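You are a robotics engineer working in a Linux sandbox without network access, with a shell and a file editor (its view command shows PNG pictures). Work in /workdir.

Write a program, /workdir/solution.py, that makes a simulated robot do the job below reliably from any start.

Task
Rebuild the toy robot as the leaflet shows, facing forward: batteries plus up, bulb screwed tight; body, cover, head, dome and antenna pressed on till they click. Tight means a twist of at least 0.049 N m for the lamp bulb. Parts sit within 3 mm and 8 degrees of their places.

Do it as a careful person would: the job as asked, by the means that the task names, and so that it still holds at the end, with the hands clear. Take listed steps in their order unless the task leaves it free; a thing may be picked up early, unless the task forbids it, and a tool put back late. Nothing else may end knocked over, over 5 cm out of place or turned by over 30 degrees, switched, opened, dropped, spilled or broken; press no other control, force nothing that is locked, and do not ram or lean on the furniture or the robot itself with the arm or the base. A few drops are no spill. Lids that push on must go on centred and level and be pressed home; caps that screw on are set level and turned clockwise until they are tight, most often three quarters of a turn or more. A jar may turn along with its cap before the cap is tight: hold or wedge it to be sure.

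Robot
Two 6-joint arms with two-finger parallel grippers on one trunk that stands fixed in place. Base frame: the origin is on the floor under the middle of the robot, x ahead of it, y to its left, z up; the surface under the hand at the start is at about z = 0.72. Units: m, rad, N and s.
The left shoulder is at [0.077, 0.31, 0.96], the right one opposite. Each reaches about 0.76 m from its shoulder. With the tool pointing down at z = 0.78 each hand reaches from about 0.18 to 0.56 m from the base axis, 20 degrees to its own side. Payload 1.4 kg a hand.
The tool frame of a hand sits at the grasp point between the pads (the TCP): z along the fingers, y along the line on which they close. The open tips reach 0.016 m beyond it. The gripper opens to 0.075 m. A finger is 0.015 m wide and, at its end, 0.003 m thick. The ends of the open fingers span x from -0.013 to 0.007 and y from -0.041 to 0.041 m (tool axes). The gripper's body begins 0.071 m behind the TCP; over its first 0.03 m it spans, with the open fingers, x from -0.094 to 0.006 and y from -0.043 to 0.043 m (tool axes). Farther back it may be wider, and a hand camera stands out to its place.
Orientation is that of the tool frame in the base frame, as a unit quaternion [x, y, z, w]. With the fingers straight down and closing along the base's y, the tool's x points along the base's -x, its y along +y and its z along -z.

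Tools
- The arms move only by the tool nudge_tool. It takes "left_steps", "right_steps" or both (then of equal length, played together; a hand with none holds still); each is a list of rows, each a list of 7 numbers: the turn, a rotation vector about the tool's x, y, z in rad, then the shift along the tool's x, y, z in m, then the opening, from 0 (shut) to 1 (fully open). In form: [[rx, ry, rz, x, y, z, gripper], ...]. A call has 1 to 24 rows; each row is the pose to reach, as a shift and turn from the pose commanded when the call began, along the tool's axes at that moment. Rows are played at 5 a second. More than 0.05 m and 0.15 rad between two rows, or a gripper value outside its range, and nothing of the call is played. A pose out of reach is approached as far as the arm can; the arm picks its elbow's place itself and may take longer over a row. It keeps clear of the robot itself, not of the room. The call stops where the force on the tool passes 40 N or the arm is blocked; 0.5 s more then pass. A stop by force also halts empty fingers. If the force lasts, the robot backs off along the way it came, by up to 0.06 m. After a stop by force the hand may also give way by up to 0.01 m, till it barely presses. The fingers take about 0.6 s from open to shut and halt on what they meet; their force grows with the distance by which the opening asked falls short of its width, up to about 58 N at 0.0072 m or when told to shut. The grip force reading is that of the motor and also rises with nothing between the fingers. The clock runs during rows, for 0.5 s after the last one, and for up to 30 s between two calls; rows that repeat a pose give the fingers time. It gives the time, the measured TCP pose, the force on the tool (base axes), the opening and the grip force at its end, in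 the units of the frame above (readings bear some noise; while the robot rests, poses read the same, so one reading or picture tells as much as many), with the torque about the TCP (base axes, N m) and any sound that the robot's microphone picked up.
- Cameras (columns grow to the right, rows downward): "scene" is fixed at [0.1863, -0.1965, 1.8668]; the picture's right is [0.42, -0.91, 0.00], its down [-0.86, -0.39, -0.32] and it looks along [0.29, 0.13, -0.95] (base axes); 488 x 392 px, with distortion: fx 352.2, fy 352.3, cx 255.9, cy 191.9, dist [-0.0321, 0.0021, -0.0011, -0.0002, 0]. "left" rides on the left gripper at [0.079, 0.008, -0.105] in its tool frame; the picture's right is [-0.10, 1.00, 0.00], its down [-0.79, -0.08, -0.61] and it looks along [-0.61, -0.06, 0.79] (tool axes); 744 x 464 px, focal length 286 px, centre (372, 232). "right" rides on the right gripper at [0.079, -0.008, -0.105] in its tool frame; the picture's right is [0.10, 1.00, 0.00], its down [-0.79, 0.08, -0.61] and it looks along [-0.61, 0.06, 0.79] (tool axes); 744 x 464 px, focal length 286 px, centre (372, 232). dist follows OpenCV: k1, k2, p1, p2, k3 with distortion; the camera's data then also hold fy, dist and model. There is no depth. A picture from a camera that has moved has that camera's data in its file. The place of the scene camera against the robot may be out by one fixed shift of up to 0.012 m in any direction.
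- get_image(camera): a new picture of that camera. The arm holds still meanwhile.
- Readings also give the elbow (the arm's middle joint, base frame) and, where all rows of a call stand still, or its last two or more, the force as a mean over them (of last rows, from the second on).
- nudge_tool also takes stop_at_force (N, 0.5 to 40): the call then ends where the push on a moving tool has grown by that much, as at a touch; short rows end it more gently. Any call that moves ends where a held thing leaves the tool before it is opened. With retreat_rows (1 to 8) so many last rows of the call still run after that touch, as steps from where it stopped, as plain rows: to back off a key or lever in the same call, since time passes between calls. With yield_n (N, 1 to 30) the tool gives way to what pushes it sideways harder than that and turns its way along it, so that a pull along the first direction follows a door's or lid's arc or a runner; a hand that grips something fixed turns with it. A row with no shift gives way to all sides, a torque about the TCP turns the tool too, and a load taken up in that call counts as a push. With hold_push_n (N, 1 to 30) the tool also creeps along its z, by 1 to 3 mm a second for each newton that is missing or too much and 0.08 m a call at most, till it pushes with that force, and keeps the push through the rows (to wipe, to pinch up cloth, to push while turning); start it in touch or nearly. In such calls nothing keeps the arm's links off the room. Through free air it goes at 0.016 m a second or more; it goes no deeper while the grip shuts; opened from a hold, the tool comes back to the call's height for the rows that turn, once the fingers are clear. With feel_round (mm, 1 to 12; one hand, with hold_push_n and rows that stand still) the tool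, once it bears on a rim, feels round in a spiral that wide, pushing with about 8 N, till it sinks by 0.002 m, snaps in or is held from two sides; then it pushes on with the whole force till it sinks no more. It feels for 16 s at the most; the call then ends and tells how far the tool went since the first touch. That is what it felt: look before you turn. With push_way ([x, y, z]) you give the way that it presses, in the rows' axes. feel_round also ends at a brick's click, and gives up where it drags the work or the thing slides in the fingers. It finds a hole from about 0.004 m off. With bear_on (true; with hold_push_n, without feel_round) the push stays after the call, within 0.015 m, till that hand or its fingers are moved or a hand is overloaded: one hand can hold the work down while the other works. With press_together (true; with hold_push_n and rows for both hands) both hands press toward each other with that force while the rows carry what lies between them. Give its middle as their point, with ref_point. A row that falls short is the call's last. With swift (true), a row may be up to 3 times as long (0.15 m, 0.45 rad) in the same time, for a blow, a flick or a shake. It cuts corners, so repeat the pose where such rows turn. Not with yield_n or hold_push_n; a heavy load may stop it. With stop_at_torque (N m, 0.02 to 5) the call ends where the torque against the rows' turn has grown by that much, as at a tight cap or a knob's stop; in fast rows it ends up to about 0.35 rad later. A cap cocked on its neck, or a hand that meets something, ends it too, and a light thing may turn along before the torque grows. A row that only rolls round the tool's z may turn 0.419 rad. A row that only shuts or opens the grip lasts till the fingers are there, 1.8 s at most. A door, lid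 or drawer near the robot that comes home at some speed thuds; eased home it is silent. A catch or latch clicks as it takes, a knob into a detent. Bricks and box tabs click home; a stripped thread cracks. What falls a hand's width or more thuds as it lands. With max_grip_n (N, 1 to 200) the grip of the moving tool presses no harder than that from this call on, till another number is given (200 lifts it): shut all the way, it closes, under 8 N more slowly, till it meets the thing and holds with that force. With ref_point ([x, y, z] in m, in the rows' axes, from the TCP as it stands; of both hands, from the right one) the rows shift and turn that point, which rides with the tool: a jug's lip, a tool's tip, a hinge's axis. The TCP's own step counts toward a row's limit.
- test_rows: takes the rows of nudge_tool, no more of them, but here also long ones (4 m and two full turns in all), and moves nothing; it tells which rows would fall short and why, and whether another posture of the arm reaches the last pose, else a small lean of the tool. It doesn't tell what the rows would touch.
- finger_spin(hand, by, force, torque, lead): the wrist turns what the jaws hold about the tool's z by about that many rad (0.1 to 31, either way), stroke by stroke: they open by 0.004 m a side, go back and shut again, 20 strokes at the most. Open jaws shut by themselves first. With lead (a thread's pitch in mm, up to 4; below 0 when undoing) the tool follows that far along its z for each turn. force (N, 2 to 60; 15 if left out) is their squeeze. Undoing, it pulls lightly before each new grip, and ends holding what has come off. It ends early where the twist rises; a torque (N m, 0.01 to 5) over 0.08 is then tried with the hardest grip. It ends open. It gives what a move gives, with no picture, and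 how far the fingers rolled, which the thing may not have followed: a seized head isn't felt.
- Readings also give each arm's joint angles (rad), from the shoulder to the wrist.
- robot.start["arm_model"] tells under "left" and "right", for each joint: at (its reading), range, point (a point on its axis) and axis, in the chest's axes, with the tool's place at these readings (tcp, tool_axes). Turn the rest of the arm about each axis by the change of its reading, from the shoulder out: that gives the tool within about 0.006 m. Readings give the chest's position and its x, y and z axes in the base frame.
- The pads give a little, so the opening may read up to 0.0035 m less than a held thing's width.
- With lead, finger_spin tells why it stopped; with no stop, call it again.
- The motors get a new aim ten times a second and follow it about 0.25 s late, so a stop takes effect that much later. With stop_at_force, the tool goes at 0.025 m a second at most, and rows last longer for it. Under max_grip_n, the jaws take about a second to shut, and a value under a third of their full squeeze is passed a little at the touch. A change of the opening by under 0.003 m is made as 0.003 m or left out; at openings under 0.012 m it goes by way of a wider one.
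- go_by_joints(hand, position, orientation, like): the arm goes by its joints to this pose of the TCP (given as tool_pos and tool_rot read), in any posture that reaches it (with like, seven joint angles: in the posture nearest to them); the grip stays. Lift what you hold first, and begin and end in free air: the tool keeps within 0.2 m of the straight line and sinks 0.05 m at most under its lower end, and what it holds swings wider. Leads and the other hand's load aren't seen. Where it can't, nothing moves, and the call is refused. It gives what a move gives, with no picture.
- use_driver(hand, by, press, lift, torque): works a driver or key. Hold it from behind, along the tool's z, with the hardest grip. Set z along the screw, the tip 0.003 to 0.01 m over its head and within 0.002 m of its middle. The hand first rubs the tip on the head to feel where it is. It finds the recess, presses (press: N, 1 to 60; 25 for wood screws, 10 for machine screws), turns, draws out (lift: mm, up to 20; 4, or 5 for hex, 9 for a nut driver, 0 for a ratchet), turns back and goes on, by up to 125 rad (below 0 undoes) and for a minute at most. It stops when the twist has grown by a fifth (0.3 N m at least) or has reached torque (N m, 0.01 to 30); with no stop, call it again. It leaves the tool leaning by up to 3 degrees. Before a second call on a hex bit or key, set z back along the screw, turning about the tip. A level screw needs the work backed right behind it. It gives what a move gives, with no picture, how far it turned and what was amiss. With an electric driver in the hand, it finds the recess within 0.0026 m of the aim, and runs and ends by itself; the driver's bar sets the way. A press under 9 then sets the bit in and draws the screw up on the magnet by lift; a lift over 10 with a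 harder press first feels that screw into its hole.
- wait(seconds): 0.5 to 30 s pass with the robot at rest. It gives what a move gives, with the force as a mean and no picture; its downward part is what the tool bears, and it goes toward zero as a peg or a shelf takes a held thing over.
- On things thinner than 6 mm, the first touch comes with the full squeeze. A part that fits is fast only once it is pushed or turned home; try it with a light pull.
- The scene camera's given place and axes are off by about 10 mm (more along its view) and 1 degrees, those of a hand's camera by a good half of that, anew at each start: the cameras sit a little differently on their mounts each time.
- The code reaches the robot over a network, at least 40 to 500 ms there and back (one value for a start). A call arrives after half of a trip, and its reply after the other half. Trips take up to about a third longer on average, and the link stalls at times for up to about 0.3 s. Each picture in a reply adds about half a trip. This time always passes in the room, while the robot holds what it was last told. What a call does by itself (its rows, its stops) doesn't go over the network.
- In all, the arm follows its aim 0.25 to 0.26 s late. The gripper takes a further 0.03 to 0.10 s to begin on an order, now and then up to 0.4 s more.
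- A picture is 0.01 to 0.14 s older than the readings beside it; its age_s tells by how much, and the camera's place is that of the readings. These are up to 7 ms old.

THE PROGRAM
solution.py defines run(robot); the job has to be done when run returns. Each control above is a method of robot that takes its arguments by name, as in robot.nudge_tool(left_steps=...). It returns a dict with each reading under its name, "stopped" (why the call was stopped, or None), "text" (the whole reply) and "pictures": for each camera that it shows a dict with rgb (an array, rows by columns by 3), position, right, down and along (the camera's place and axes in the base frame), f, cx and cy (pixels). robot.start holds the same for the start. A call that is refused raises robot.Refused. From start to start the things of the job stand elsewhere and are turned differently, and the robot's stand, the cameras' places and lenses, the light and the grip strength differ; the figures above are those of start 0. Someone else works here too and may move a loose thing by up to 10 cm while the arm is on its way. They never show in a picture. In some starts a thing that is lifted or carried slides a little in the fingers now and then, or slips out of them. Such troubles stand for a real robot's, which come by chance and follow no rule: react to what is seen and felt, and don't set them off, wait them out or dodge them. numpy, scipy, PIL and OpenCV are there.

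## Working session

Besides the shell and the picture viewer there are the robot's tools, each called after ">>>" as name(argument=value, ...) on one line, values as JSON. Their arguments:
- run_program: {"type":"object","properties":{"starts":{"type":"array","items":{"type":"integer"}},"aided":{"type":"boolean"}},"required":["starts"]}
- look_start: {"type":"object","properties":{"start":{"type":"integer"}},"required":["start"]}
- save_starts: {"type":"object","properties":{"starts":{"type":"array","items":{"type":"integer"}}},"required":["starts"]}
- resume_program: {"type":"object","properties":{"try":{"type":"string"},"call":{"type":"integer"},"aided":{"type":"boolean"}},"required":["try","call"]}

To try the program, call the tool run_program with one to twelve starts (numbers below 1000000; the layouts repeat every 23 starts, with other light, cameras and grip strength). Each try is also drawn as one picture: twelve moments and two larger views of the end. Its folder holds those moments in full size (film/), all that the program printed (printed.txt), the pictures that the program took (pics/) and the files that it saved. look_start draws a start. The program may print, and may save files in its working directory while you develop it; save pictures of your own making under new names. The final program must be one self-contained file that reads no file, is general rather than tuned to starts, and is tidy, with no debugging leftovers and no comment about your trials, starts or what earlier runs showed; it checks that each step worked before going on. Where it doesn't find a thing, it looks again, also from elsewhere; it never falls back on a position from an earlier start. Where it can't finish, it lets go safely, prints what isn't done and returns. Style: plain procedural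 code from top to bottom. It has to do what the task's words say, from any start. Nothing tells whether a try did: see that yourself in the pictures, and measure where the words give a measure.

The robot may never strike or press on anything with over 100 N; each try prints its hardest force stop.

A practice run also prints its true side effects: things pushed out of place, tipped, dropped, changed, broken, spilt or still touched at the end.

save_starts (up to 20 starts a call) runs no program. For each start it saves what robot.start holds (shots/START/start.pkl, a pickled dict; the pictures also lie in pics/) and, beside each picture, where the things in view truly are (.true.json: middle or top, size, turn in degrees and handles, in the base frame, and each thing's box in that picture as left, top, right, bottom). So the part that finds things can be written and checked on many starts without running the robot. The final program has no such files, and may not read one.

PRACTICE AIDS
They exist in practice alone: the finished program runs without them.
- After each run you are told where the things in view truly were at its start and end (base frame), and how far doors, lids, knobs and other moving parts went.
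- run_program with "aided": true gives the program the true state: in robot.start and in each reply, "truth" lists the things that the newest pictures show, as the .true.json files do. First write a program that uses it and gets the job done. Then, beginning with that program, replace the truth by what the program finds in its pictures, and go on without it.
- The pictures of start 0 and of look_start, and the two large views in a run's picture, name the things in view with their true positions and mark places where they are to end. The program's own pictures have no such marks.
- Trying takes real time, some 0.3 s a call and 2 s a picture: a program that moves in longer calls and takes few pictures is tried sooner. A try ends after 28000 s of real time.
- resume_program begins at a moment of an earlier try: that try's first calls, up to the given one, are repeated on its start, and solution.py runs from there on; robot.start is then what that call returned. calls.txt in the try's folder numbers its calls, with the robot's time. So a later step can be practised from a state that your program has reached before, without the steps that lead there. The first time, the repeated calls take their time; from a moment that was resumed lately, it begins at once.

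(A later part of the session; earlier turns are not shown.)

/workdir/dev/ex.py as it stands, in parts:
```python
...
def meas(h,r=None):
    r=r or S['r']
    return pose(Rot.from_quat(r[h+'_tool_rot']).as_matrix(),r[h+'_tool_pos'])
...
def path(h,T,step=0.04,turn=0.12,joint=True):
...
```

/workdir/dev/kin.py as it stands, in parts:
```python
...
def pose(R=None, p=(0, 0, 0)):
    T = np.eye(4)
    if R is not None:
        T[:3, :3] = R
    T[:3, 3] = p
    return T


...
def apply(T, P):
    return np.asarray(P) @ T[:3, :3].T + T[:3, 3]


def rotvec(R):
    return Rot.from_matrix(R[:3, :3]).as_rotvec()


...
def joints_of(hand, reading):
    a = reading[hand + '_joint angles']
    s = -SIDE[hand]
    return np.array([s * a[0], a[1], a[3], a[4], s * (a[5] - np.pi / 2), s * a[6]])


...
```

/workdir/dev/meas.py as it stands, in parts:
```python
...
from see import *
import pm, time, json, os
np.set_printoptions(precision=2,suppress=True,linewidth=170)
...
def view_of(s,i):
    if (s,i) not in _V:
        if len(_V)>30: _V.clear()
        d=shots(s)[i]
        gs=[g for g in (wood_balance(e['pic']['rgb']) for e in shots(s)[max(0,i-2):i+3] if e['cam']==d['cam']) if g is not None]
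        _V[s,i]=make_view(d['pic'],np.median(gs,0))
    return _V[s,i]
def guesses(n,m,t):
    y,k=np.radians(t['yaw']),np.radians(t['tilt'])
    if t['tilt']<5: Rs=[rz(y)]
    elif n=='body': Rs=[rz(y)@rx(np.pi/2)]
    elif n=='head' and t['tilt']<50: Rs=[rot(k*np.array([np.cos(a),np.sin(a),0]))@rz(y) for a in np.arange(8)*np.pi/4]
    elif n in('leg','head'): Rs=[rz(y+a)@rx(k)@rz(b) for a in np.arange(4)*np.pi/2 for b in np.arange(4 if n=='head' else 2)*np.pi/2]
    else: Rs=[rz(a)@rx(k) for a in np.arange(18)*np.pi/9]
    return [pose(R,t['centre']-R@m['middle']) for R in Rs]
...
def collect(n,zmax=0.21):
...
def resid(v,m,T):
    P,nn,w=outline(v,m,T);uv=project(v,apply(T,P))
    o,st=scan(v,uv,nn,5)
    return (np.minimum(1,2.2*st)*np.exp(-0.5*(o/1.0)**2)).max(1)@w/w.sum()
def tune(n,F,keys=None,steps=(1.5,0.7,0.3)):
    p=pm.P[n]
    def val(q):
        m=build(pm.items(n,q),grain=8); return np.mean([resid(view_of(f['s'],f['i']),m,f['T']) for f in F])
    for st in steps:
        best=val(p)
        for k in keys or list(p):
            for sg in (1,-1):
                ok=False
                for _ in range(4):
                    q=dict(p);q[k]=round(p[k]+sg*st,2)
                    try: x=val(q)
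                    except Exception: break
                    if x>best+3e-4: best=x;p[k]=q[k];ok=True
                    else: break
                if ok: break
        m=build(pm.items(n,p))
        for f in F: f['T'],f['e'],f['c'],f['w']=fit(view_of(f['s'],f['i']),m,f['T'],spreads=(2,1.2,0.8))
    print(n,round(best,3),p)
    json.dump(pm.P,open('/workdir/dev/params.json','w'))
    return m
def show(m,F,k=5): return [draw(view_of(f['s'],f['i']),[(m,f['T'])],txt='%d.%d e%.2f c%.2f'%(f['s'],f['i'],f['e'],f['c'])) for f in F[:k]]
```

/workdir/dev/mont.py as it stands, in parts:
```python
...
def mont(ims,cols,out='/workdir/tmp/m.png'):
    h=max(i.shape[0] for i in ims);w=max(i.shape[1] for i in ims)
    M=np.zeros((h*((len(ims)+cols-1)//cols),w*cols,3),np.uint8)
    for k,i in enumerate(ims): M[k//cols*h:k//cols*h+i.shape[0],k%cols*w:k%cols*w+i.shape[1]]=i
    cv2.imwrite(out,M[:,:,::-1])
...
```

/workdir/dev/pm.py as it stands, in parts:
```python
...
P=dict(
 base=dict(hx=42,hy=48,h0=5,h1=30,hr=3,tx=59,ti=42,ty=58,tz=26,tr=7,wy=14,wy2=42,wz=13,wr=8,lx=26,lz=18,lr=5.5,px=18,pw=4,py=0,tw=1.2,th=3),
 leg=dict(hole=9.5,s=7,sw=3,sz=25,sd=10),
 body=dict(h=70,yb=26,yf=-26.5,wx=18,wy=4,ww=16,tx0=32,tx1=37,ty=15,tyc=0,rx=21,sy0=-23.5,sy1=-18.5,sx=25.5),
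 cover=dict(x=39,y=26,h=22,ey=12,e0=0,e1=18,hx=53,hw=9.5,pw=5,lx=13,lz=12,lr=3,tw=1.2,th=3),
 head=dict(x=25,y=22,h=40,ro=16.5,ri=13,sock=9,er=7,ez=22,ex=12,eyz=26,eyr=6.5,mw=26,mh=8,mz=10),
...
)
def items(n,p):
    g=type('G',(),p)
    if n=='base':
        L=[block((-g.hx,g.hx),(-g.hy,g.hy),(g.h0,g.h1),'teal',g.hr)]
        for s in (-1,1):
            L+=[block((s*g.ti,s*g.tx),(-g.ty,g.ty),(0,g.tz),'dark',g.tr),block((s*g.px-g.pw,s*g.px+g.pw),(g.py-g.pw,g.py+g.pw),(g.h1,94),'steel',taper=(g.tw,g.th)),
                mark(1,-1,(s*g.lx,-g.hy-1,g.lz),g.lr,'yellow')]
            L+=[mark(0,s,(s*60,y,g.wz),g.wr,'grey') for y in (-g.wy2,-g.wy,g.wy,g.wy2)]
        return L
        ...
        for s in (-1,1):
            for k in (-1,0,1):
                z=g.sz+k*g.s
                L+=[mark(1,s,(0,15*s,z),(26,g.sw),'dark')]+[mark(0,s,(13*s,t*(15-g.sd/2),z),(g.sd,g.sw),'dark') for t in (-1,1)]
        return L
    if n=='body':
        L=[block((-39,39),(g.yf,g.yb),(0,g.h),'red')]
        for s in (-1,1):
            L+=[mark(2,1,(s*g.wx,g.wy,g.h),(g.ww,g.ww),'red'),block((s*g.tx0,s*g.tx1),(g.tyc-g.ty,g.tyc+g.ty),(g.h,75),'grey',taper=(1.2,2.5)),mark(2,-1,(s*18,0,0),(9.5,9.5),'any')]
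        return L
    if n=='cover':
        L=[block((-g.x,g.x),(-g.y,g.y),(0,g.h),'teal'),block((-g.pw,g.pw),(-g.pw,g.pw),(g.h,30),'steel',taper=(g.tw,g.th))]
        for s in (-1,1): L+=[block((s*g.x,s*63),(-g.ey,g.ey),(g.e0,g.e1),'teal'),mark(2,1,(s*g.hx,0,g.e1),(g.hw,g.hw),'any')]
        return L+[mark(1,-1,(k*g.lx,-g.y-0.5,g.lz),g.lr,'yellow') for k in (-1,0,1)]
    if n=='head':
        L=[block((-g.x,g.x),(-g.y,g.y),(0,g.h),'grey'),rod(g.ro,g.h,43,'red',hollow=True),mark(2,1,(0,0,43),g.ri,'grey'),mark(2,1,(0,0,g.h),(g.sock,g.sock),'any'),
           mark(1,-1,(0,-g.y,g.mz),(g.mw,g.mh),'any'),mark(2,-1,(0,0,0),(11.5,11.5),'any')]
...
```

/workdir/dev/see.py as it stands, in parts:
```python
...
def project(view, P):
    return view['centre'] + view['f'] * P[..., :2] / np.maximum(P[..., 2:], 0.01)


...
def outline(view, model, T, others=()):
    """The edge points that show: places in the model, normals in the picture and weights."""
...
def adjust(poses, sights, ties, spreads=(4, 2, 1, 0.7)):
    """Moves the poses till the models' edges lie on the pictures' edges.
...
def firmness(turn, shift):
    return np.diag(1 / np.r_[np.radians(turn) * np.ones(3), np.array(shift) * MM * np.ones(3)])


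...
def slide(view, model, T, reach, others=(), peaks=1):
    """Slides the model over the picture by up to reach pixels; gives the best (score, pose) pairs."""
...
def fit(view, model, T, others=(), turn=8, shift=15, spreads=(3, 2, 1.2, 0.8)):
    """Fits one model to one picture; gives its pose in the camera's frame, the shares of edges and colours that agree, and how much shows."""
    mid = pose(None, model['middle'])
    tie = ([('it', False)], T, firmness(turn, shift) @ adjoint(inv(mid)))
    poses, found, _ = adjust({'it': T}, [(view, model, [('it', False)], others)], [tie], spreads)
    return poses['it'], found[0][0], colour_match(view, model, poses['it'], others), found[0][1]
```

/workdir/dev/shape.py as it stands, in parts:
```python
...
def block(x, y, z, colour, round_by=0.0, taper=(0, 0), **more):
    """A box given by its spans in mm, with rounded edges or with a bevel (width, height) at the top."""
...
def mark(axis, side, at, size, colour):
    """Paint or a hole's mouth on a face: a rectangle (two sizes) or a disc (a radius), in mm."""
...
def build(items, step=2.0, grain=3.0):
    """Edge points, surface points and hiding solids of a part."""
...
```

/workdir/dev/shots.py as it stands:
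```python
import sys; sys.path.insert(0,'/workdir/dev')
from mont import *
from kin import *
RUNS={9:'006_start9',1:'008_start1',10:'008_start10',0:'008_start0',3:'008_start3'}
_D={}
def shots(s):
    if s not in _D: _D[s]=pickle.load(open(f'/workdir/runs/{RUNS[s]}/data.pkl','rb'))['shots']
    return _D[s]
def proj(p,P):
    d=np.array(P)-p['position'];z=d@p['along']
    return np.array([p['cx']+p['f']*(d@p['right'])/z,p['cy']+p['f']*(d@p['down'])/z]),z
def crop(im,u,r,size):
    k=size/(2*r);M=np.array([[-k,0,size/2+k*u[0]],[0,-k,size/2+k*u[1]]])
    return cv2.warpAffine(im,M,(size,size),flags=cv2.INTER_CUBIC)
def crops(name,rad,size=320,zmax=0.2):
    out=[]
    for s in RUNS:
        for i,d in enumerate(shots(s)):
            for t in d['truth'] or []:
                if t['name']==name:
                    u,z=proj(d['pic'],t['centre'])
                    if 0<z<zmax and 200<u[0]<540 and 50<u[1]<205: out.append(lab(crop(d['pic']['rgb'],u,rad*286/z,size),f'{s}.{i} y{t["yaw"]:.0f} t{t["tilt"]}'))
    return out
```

View /workdir/tmp/m.png

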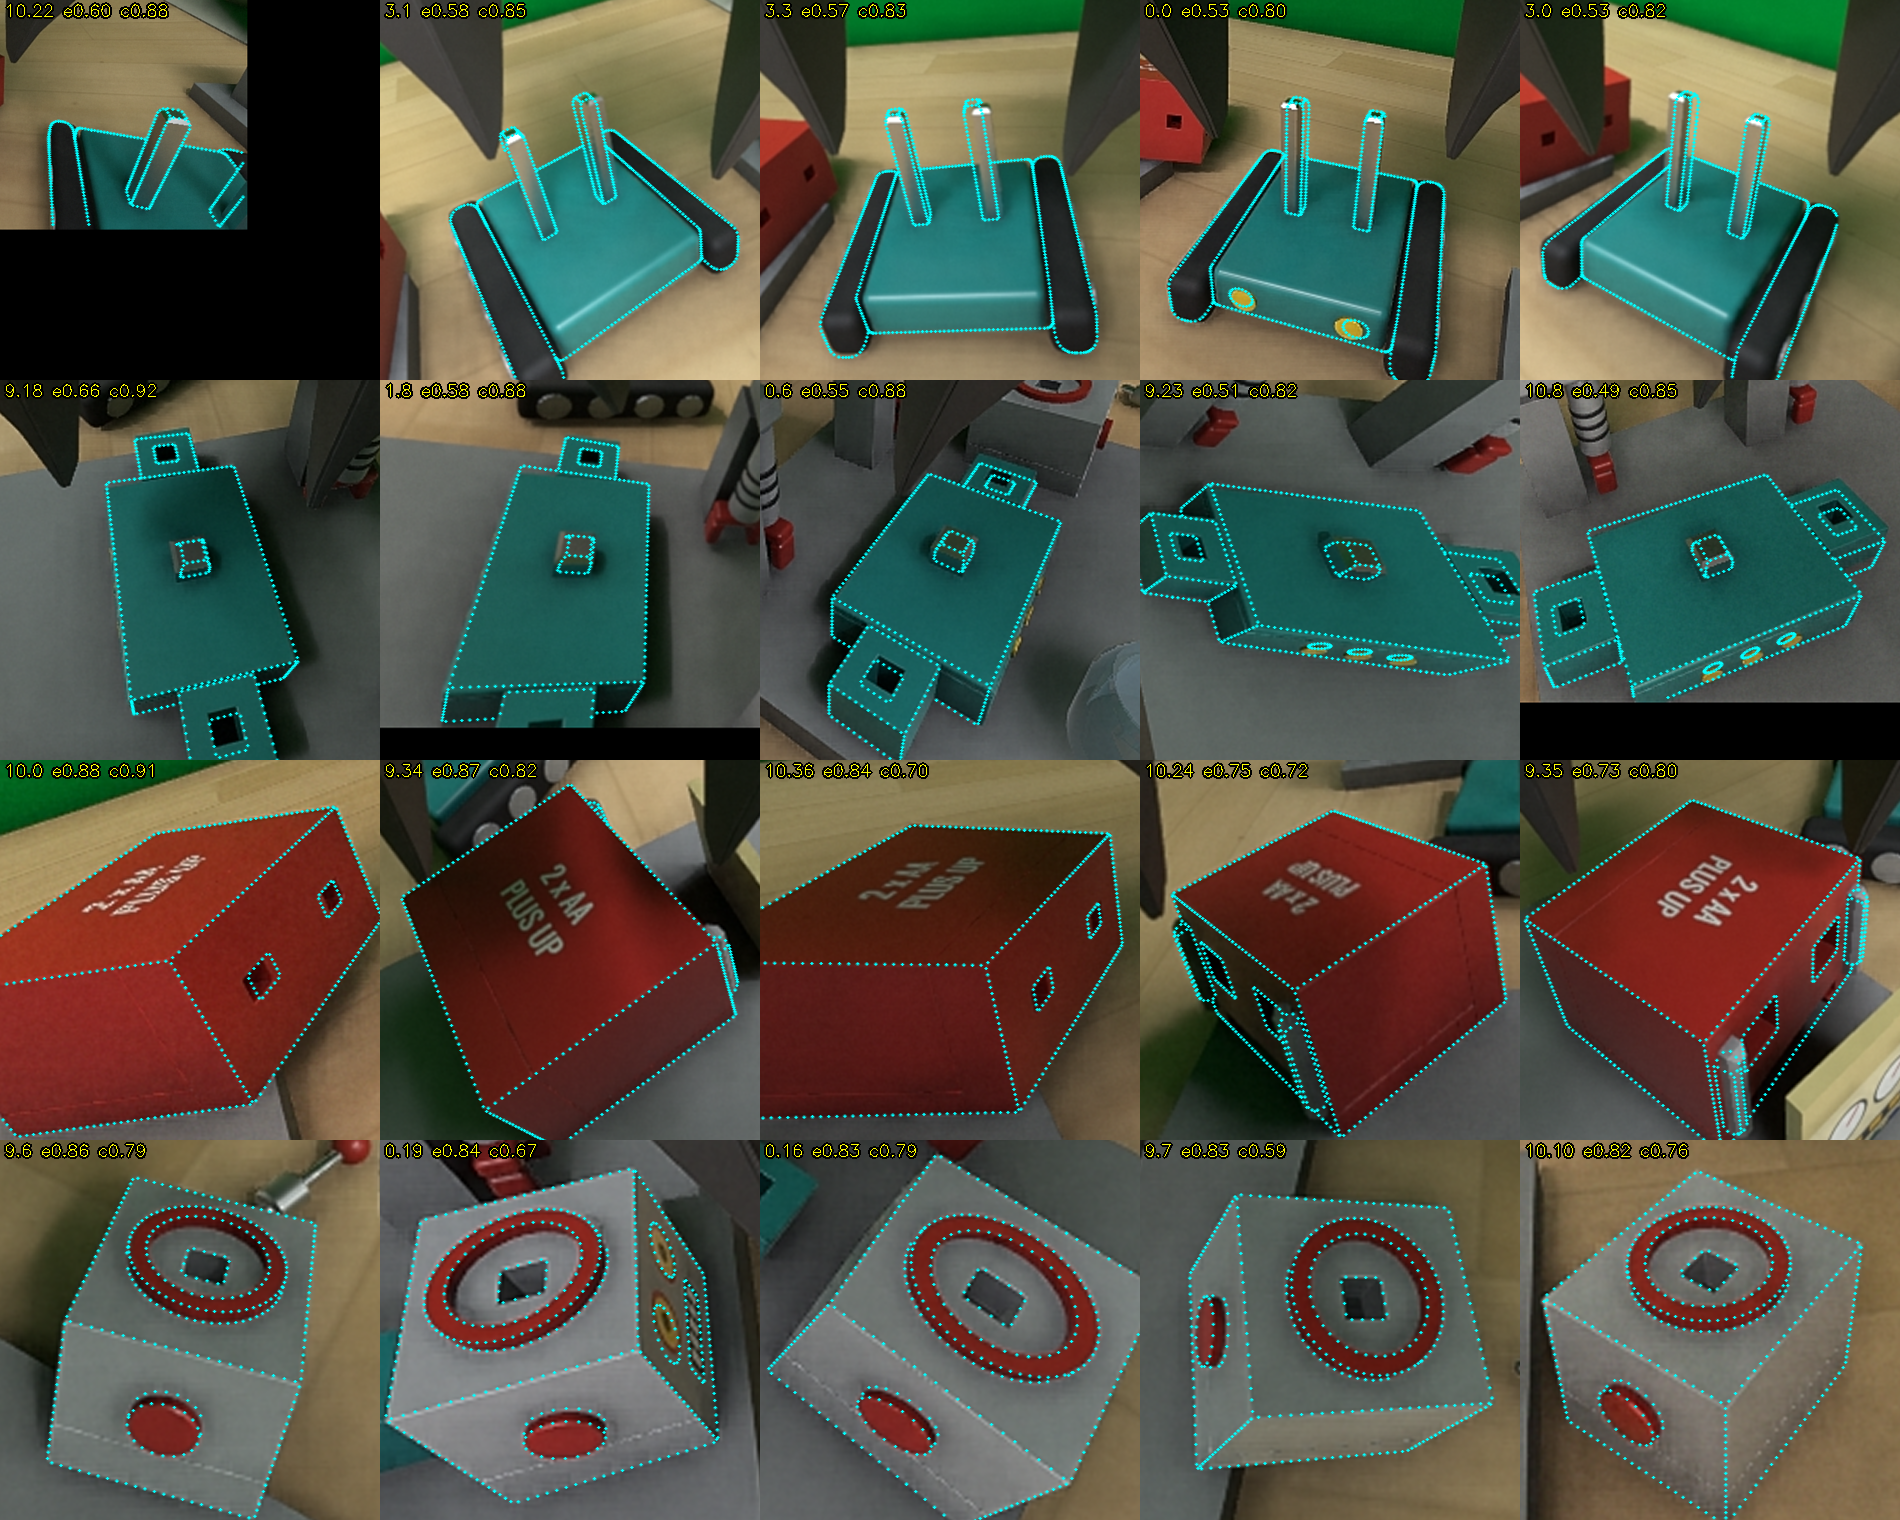

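```bash
cd /workdir; python3 - <<'E'
s=open('dev/meas.py').read()
s=s.replace("return np.mean([resid(view_of(f['s'],f['i']),m,f['T']) for f in F])","return np.mean([resid(view_of(f['s'],f['i']),m,fit(view_of(f['s'],f['i']),m,f['T'],spreads=(1.3,))[0]) for f in F])")
s=s.replace("json.dump(pm.P,open('/workdir/dev/params.json','w'))","""fn='/workdir/dev/params.json';J=json.load(open(fn)) if os.path.exists(fn) else {};J[n]=p;json.dump(J,open(fn,'w'))""")
s=s.replace("import pm, time","cv2.setNumThreads(1)\nimport pm, time")
open('dev/meas.py','w').write(s)
s=open('dev/pm.py').read()
s=s.replace("px=18,pw=4","px=19,pw=3.7").replace("hx=53,hw=9.5,pw=5","hx=52,hw=8.5,pw=6").replace("h=22,ey=12,e0=0,e1=18","h=23,ey=12,e0=0,e1=20").replace("mark(2,-1,(s*18,0,0),(9.5,9.5),'any')","mark(2,-1,(s*g.bx,g.by,0),(g.bw,g.bw),'any')").replace("body=dict(","body=dict(bx=19,by=0,bw=8.5,")
open('dev/pm.py','w').write(s)
E
cat > tmp/t.py <<'E'
import sys; sys.path.insert(0,'/workdir/dev')
from meas import *
ims=[]
for n in sys.argv[2:]:
    m,F=collect(n,0.23 if n in('base','body','arm') else 0.2)
    F.sort(key=lambda f:-f['e']*np.sqrt(f['w']));F=F[:12]
    m=tune(n,F)
    ims+=show(m,F[::2])
mont(ims,5,sys.argv[1])
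E
export OMP_NUM_THREADS=1 OPENBLAS_NUM_THREADS=1; time (python3 tmp/t.py tmp/a.png base cover body head & python3 tmp/t.py tmp/b.png leg arm panel battery bulb dome antenna; wait)
```

```text
leg 0.889 {'hole': 8.4, 's': 7.7, 'sw': 2.7, 'sz': 25, 'sd': 7.0}
arm 0.837 {'x0': -11.0, 'x1': 30, 'y': 9.3, 'z0': 64.1, 'tr': 3.7, 'ax': 21, 'ar': 7.7, 'a0': 18.4, 'cw': 5, 'cy': 13.3, 'c1': 15.8, 's0': 29.0, 'sd': 7.3, 'sw': 2.7}
panel 0.721 {'dx': 9.2, 'dz': 37.0, 'dr': 6.8, 'bz': 27, 'bw': 37.1, 'bh': 7}
battery 0.814 {'r': 7.3, 'g': 34.2, 'h': 48.5, 'nr': 2.7}
bulb 0.811 {'r': 7.1, 's': 13.4, 'sr': 4, 'a': 8.0, 'b': 23.2, 'rt': 3.8, 'rb': 5}
dome 0.685 {'r': 20.9, 'h': 25.3, 'rt': 14, 'ht': 31, 'br': 7.2, 'ri': 17.7}
antenna 0.75 {'pr': 0.7, 'c0': 7.3, 'c1': 19.7, 'cr': 5.3, 'sr': -1.0, 'br': 6}
base 0.858 {'hx': 39.0, 'hy': 48.3, 'h0': 5.8, 'h1': 29.7, 'hr': 3, 'tx': 58.7, 'ti': 38.7, 'ty': 56.8, 'tz': 26.3, 'tr': 7, 'wy': 13.3, 'wy2': 39.0, 'wz': 13.8, 'wr': 8, 'lx': 23.5, 'lz': 17.4, 'lr': 6.2, 'px': 19.4, 'pw': 4.0, 'py': 0, 'tw': 2.6, 'th': 3.6}
cover 0.875 {'x': 38.6, 'y': 26, 'h': 20.0, 'ey': 12, 'e0': 3.8, 'e1': 20.3, 'hx': 51.2, 'hw': 8.2, 'pw': 6, 'lx': 7.0, 'lz': 12, 'lr': 0.0, 'tw': 1.5, 'th': 1.9}
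body 0.852 {'bx': 20.1, 'by': 0, 'bw': 8.5, 'h': 70, 'yb': 26, 'yf': -26.8, 'wx': 18, 'wy': 4.3, 'ww': 15.3, 'tx0': 30.2, 'tx1': 38.2, 'ty': 17.5, 'tyc': 0, 'rx': 21, 'sy0': -23.5, 'sy1': -18.5, 'sx': 25.5}
head 0.881 {'x': 25.3, 'y': 22.3, 'h': 40.3, 'ro': 16.5, 'ri': 12.7, 'sock': 8.7, 'er': 6.7, 'ez': 21.4, 'ex': 9.8, 'eyz': 26, 'eyr': 6.5, 'mw': 23.0, 'mh': 9.5, 'mz': 10.7}
real	1m17.385s
user	2m2.385s
sys	0m2.066s
```

View /workdir/tmp/b.png

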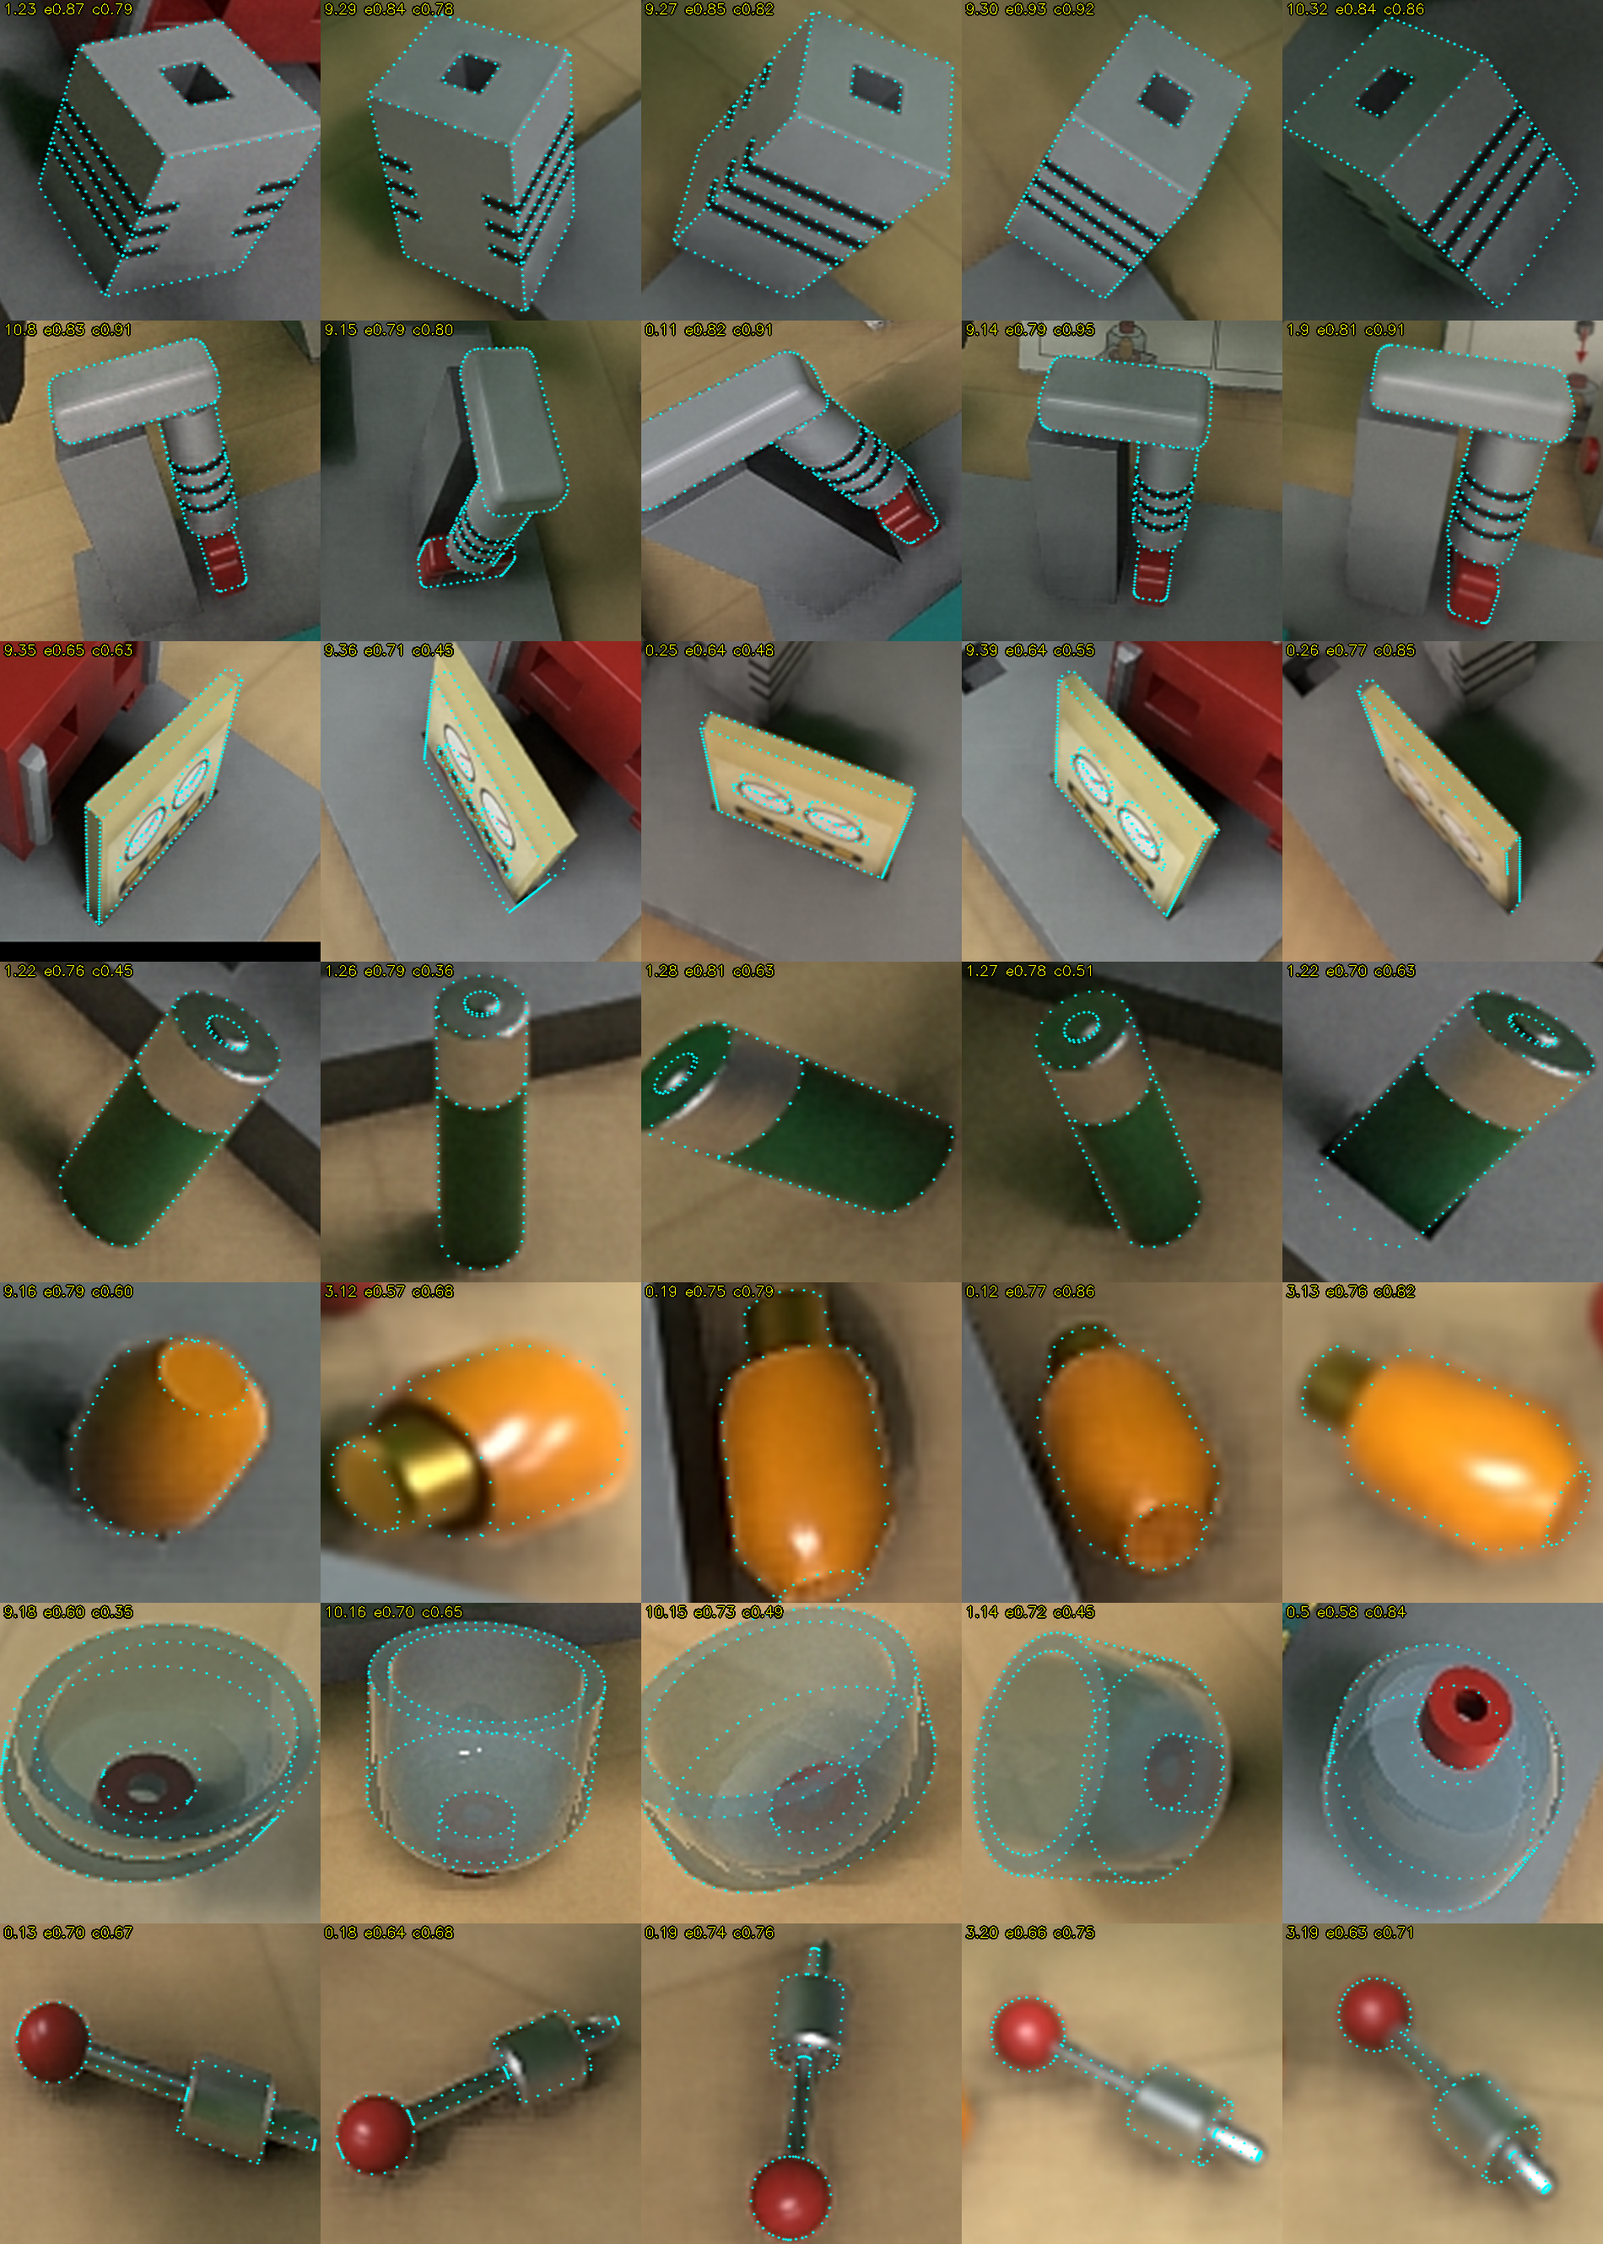

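```bash
cd /workdir; rm dev/params.json; python3 - <<'E'
import re
s=open('dev/pm.py').read()
a=s.index('P=dict(');b=s.index('def items')
s=s[:a]+'''P=dict(
 base=dict(hx=40,hy=49.5,h0=6,h1=30,hr=3,tx=59.5,ti=40,ty=58,tz=26.7,tr=7,wy=13.4,wy2=40,wz=14,wr=8,lx=24,lz=17.7,lr=6.2,px=20,pw=4,py=0,tw=2.2,th=3.6),
 leg=dict(hole=8.5,s=8,sw=2.7,sz=25,sd=7),
 body=dict(bx=20,by=0,bw=8.5,h=70,yb=26,yf=-26.3,wx=18,wy=4.3,ww=15.3,tx0=31,tx1=37.5,ty=17.5,tyc=0),
 cover=dict(x=39,y=26,h=20,ey=12,e0=4,e1=20,hx=51,hw=8.4,pw=6,lx=14,lz=11,lr=3.5,tw=1.5,th=2),
 head=dict(x=25,y=22,h=40,ro=16.4,ri=12.6,sock=8.6,er=6.7,ez=21.3,ex=10,eyz=26,eyr=6.5,mw=23,mh=9,mz=10.7),
 arm=dict(x0=-10,x1=30,y=9,z0=64,tr=3.5,ax=21,ar=7.4,a0=18,cw=5,cy=13,c1=16,s0=29,sd=7.3,sw=2.7),
 panel=dict(dx=10,dz=36,dr=8,bz=21,bw=38,bh=7),
 battery=dict(r=7.1,g=34,h=48,nr=2.7),
 bulb=dict(r=7.3,s=8,sr=4,a=12,b=24,rt=4,rb=5.5),
 dome=dict(r=20,h=24,rt=14,ht=30,br=7,ri=17),
 antenna=dict(pr=2,c0=8,c1=19,cr=5.3,sr=1.7,br=6),
 tray=dict(), rack=dict(a=-75,b=30,y=65,w=11,d=11),
)
'''+s[b:]
s=s.replace("TRUE=","""    if n=='tray': return [block((-100,100),(-95,95),(0,16),'foam')]+[mark(2,1,(x,-65,16),(16,16),'any') for x in (-70,-20)]
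    if n=='rack': return [block((-100,100),(-95,95),(0,16),'foam')]+[block((x-g.w,x+g.w),(g.y-g.d,g.y+g.d),(16,85),'foam') for x in (g.a,g.b)]
TRUE=""")
open('dev/pm.py','w').write(s)
E
cat > tmp/cal.py <<'E'
import sys; sys.path.insert(0,'/workdir/dev')
from meas import *
M={n:build(pm.items(n,pm.P[n]),step=3 if n in('tray','rack') else 2) for n in pm.P}
out=[];ims=[]
for s in RUNS:
    for i,d in enumerate(shots(s)):
        if d['tag'] in('leaflet','other') or not d['truth']: continue
        v=view_of(s,i);obs=[]
        for t in d['truth']:
            n=pm.TRUE.get(t['name']) or ({0.016:'tray',0.085:'rack'}[t['size'][2]] if 'foam' in t['name'] else None)
            if n in('base','cover','tray','rack','head','leg','body') and (t['tilt']==0 or (n=='body' and t['tilt']==90)): obs.append((n,guesses(n,M[n],t)[0]))
        cands=[]
        for n,T in obs:
            for sc,U in slide(v,M[n],inv(v['read'])@T,50):
                w=outline(v,M[n],U)[2].sum()
                if w>50 and n not in('tray','rack'): cands.append((sc*w**0.25,n,T,U))
        if not cands: continue
        best=None
        for _,n,T,U in sorted(cands,key=lambda c:-c[0])[:2]:
            U=fit(v,M[n],U)[0]
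            poses={'cam':T@inv(U),**{k:T for k,(n,T) in enumerate(obs)}}
            poses,f,C=adjust(poses,[(v,M[n],[('cam',True),(k,False)],[]) for k,(n,T) in enumerate(obs)],[([(k,False)],T,firmness([.1,.1,.4],[.4,.4,.1])) for k,(n,T) in enumerate(obs)],(4,3,2,1,0.7))
            sc=sum(a*b for a,b in f)
            if best is None or sc>best[0]: best=sc,poses,f,C
        sc,poses,f,C=best
        out.append(dict(s=s,i=i,h=d['cam'],true=poses['cam'],read=v['read'],r=d['r'],sc=sc,frac=sc/sum(b for a,b in f),sd=np.sqrt(np.diag(C['cam']))))
        if (s,i) in((9,14),(1,8),(10,7),(0,25),(3,6),(10,30)):
            im=v['rgb'].copy()
            its=[(M[n],inv(poses['cam'])@poses[k]) for k,(n,T) in enumerate(obs)]
            for m,T in its:
                for p in project(v,apply(T,outline(v,m,T,[(a,b,0.0) for a,b in its if b is not T])[0])): cv2.circle(im,tuple(np.round(p*8).astype(int).tolist()),4,(0,255,255),-1,cv2.LINE_AA,3)
            ims.append(cv2.resize(im[:300][::-1,::-1],None,fx=1.3,fy=1.3))
pickle.dump(out,open('tmp/cal.pkl','wb'));mont(ims,2)
for o in out:
    if o['s'] in(9,10) and o['frac']>0.4:
        D=inv(o['read'])@o['true'];R=o['read'][:3,:3]
        Tt=pose(Rot.from_quat(o['r'][o['h']+'_tool_rot']).as_matrix(),o['r'][o['h']+'_tool_pos'])
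        tcp=apply(o['true']@inv(o['read']),Tt[:3,3])-Tt[:3,3]
        print(o['s'],o['i'],o['h'][0],'%.2f'%o['frac'],'rot',np.degrees(R@rotvec(D)).round(1),'cam',(1e3*R@D[:3,3]).round(),'tcp',(tcp*1e3).round(),joints_of(o['h'],o['r']).round(1))
E
export OMP_NUM_THREADS=1 OPENBLAS_NUM_THREADS=1; time python3 tmp/cal.py | head -48
```

```text
9 7 r 0.66 rot [-0.5 -1.1  2.6] cam [ -6. -12.  -3.] tcp [-4. -9. -2.] [-0.3  1.2  0.6  1.3 -0.  -0.3]
9 8 r 0.50 rot [-0.4 -1.   2.5] cam [ 7. -5. -0.] tcp [ 6. -5. -0.] [-0.2  0.9  1.2  1.  -0.  -1.4]
9 10 r 0.74 rot [-0.7 -1.1  2.7] cam [-15.  -2.  -4.] tcp [-10.  -2.  -2.] [-0.3  0.8  1.6  0.8 -0.   0.9]
9 11 r 0.63 rot [-0.7 -0.8  2.4] cam [ -4. -11.  -2.] tcp [-3. -9. -1.] [-0.1  0.8  1.4  0.9 -0.  -0.1]
9 12 r 0.52 rot [-0.3 -1.5  2.5] cam [ 7. -5. -1.] tcp [ 7. -5. -1.] [ 0.   0.7  1.7  0.7 -0.  -1.2]
9 13 r 0.81 rot [-1.4 -0.7  2.8] cam [-16.  -0.  -5.] tcp [-11.   1.  -3.] [-0.2  0.9  1.1  0.9 -0.1  1. ]
9 14 r 0.72 rot [-1.1 -1.   2.3] cam [ -6. -12.  -2.] tcp [-5. -9. -1.] [-0.1  1.   0.9  1.  -0.  -0.1]
9 15 r 0.41 rot [-1.2 -0.9  2.2] cam [ 6. -4.  3.] tcp [ 5. -4.  3.] [-0.   0.8  1.3  0.8 -0.  -1.3]
9 16 r 0.78 rot [-0.5 -0.9  3. ] cam [-16.  -0.  -2.] tcp [-10.   0.  -1.] [-0.1  0.9  1.2  1.  -0.   1.1]
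9 17 r 0.66 rot [-0.6 -1.1  2.5] cam [ -5. -10.  -2.] tcp [-4. -8. -1.] [-0.   1.1  0.9  1.2 -0.   0. ]
9 18 r 0.58 rot [-0.4 -1.1  2.4] cam [ 8. -4.  0.] tcp [ 7. -4.  0.] [ 0.1  0.9  1.2  1.  -0.  -1.1]
9 19 r 0.57 rot [-0.8 -0.7  2.7] cam [-13.   1.  -2.] tcp [-8.  1. -0.] [ 0.   0.5  2.1  0.6 -0.   1.2]
9 20 r 0.43 rot [-0.7 -0.9  2.4] cam [ -4. -10.  -0.] tcp [-3. -8.  1.] [ 0.2  0.6  1.9  0.7 -0.   0.2]
9 21 r 0.48 rot [-0.2 -1.3  2.9] cam [ 9. -4. -0.] tcp [ 8. -4. -0.] [ 0.4  0.5  2.   0.6 -0.  -0.8]
9 22 r 0.67 rot [-0.7 -1.1  2.9] cam [-16.   1.  -3.] tcp [-10.   2.  -2.] [ 0.3  0.9  1.2  1.1 -0.   1.5]
9 23 r 0.78 rot [-0.5 -1.4  2.5] cam [ -5. -11.  -3.] tcp [-2. -8. -1.] [ 0.4  1.1  0.7  1.3 -0.   0.4]
9 24 r 0.64 rot [-0.1 -1.2  2.6] cam [ 8. -5. -3.] tcp [ 7. -4. -3.] [ 0.5  1.1  0.8  1.3 -0.  -0.7]
9 25 l 0.47 rot [0.3 0.4 0.2] cam [5. 1. 0.] tcp [5. 1. 0.] [-0.3  0.8  1.5  0.8 -0.   1.5]
9 26 l 0.71 rot [-0.   0.6  0.2] cam [1. 3. 1.] tcp [-0.  3. -0.] [-0.2  0.9  1.2  1.   0.   0.3]
9 27 l 0.85 rot [-0.8  1.3  0.2] cam [-2. -0.  4.] tcp [-4. -1.  2.] [-0.   0.8  1.4  0.9  0.  -1.1]
9 28 l 0.51 rot [0.4 0.6 0.4] cam [5. 2. 1.] tcp [5. 3. 0.] [-0.3  0.9  1.3  0.7  0.   1.4]
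9 29 l 0.84 rot [0.  0.8 0. ] cam [1. 3. 0.] tcp [ 0.  3. -1.] [-0.2  1.2  0.7  0.9  0.   0.3]
9 30 l 0.91 rot [-1.   1.1 -0.1] cam [-2.  0.  0.] tcp [-4. -1. -2.] [-0.1  1.   1.1  0.7  0.1 -1.1]
9 31 l 0.49 rot [0.5 0.5 0.6] cam [5. 3. 1.] tcp [5. 4. 0.] [-0.5  0.7  1.6  0.8 -0.   1.2]
9 32 l 0.50 rot [0.1 0.6 0.2] cam [1. 4. 0.] tcp [ 0.  4. -0.] [-0.4  0.8  1.3  0.9 -0.   0.1]
9 33 l 0.56 rot [-0.2 -0.   0.2] cam [-6. -0. -1.] tcp [-6. -1. -1.] [-0.2  0.7  1.6  0.8 -0.  -1.3]
9 34 l 0.64 rot [0.7 0.6 0.5] cam [5. 3. 1.] tcp [ 5.  4. -1.] [-0.7  0.8  1.3  0.7 -0.1  1.1]
9 35 l 0.66 rot [0.4 0.6 0.1] cam [ 0.  4. -1.] tcp [-1.  5. -2.] [-0.6  0.9  1.1  0.8 -0.1 -0. ]
9 36 l 0.75 rot [-0.1  0.1 -0. ] cam [-6. -0. -3.] tcp [-6. -0. -3.] [-0.4  0.8  1.5  0.6 -0.  -1.5]
9 37 l 0.49 rot [0.9 0.3 0.6] cam [ 5.  3. -0.] tcp [ 6.  4. -1.] [-0.7  0.9  1.1  1.  -0.   1. ]
9 38 l 0.58 rot [0.6 0.5 0.3] cam [-0.  3. -1.] tcp [-1.  4. -2.] [-0.6  1.1  0.8  1.2 -0.  -0.1]
9 39 l 0.74 rot [ 0.1 -0.2  0.2] cam [-6. -1. -3.] tcp [-6. -0. -2.] [-0.5  0.8  1.3  0.9 -0.  -1.5]
10 0 r 0.72 rot [-2.7  2.   0.7] cam [ -3.  -9. -12.] tcp [ -4. -10. -11.] [0.7 0.6 1.6 0.6 0.5 1.5]
10 1 r 0.79 rot [-2.6  1.9  0.5] cam [  3. -11.  -3.] tcp [  0. -13.  -8.] [0.5 0.7 1.5 0.7 0.2 0.2]
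10 2 r 0.62 rot [-1.8  1.5  0.8] cam [12.  0. -5.] tcp [ 9. -4. -7.] [ 0.5  1.1  0.7  1.3 -0.1 -1.4]
10 3 r 0.64 rot [-1.6  2.3  0.9] cam [ -7.   1. -10.] tcp [-9. -1. -9.] [0.4 1.  0.9 1.3 0.  1.8]
10 4 r 0.73 rot [-1.3  2.4  0.6] cam [-7. -4. -9.] tcp [-9. -4. -9.] [0.3 0.7 1.4 0.8 0.4 1.3]
10 5 r 0.75 rot [-1.4  2.4  0.6] cam [ -7.  -3. -10.] tcp [ -9.  -4. -10.] [0.3 0.6 1.5 0.8 0.4 1.4]
10 6 r 0.75 rot [-1.5  3.3  0.6] cam [-10.  -6. -12.] tcp [-12.  -7. -11.] [0.3 1.1 0.7 1.4 0.5 1.6]
10 7 r 0.74 rot [-1.3  2.5  0.6] cam [-6. -6. -7.] tcp [ -9.  -7. -10.] [0.2 1.1 0.7 1.  0.2 0.6]
10 8 r 0.77 rot [-1.3  2.3  0.2] cam [-4. -5. -8.] tcp [ -7.  -7. -11.] [ 0.1  0.9  1.1  0.8 -0.1  0.5]
10 9 r 0.77 rot [-1.2  2.2  0.6] cam [-6. -5. -7.] tcp [ -8.  -5. -10.] [0.1 0.9 1.  0.8 0.1 0.7]
10 10 r 0.75 rot [0.  2.6 0. ] cam [-5. -3. -3.] tcp [-8. -3. -8.] [-0.2  1.   1.   0.8  0.   0.1]
10 11 r 0.76 rot [0.1 2.5 0.1] cam [-3. -3. -4.] tcp [-6. -3. -8.] [-0.2  0.9  1.2  0.7  0.  -0. ]
10 12 r 0.83 rot [0.1 3.  0.2] cam [-7. -2. -6.] tcp [-10.  -2. -11.] [-0.1  0.7  1.7  0.3  0.3  0.6]
10 13 r 0.65 rot [-0.7  2.7  0.3] cam [-2. -6. -1.] tcp [-6. -7. -5.] [0.  0.6 1.6 0.8 0.1 0.3]
10 14 r 0.71 rot [-0.8  2.8  0.2] cam [-5.  1. -6.] tcp [-8.  0. -9.] [-0.   0.4  2.   0.5  0.1  0.8]
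10 15 r 0.74 rot [-0.9  2.6  0.2] cam [ 1. -8. -1.] tcp [-2. -9. -6.] [ 0.1  0.3  2.   0.5  0.1 -0.1]
real	1m16.583s
user	1m14.612s
sys	0m1.941s
```

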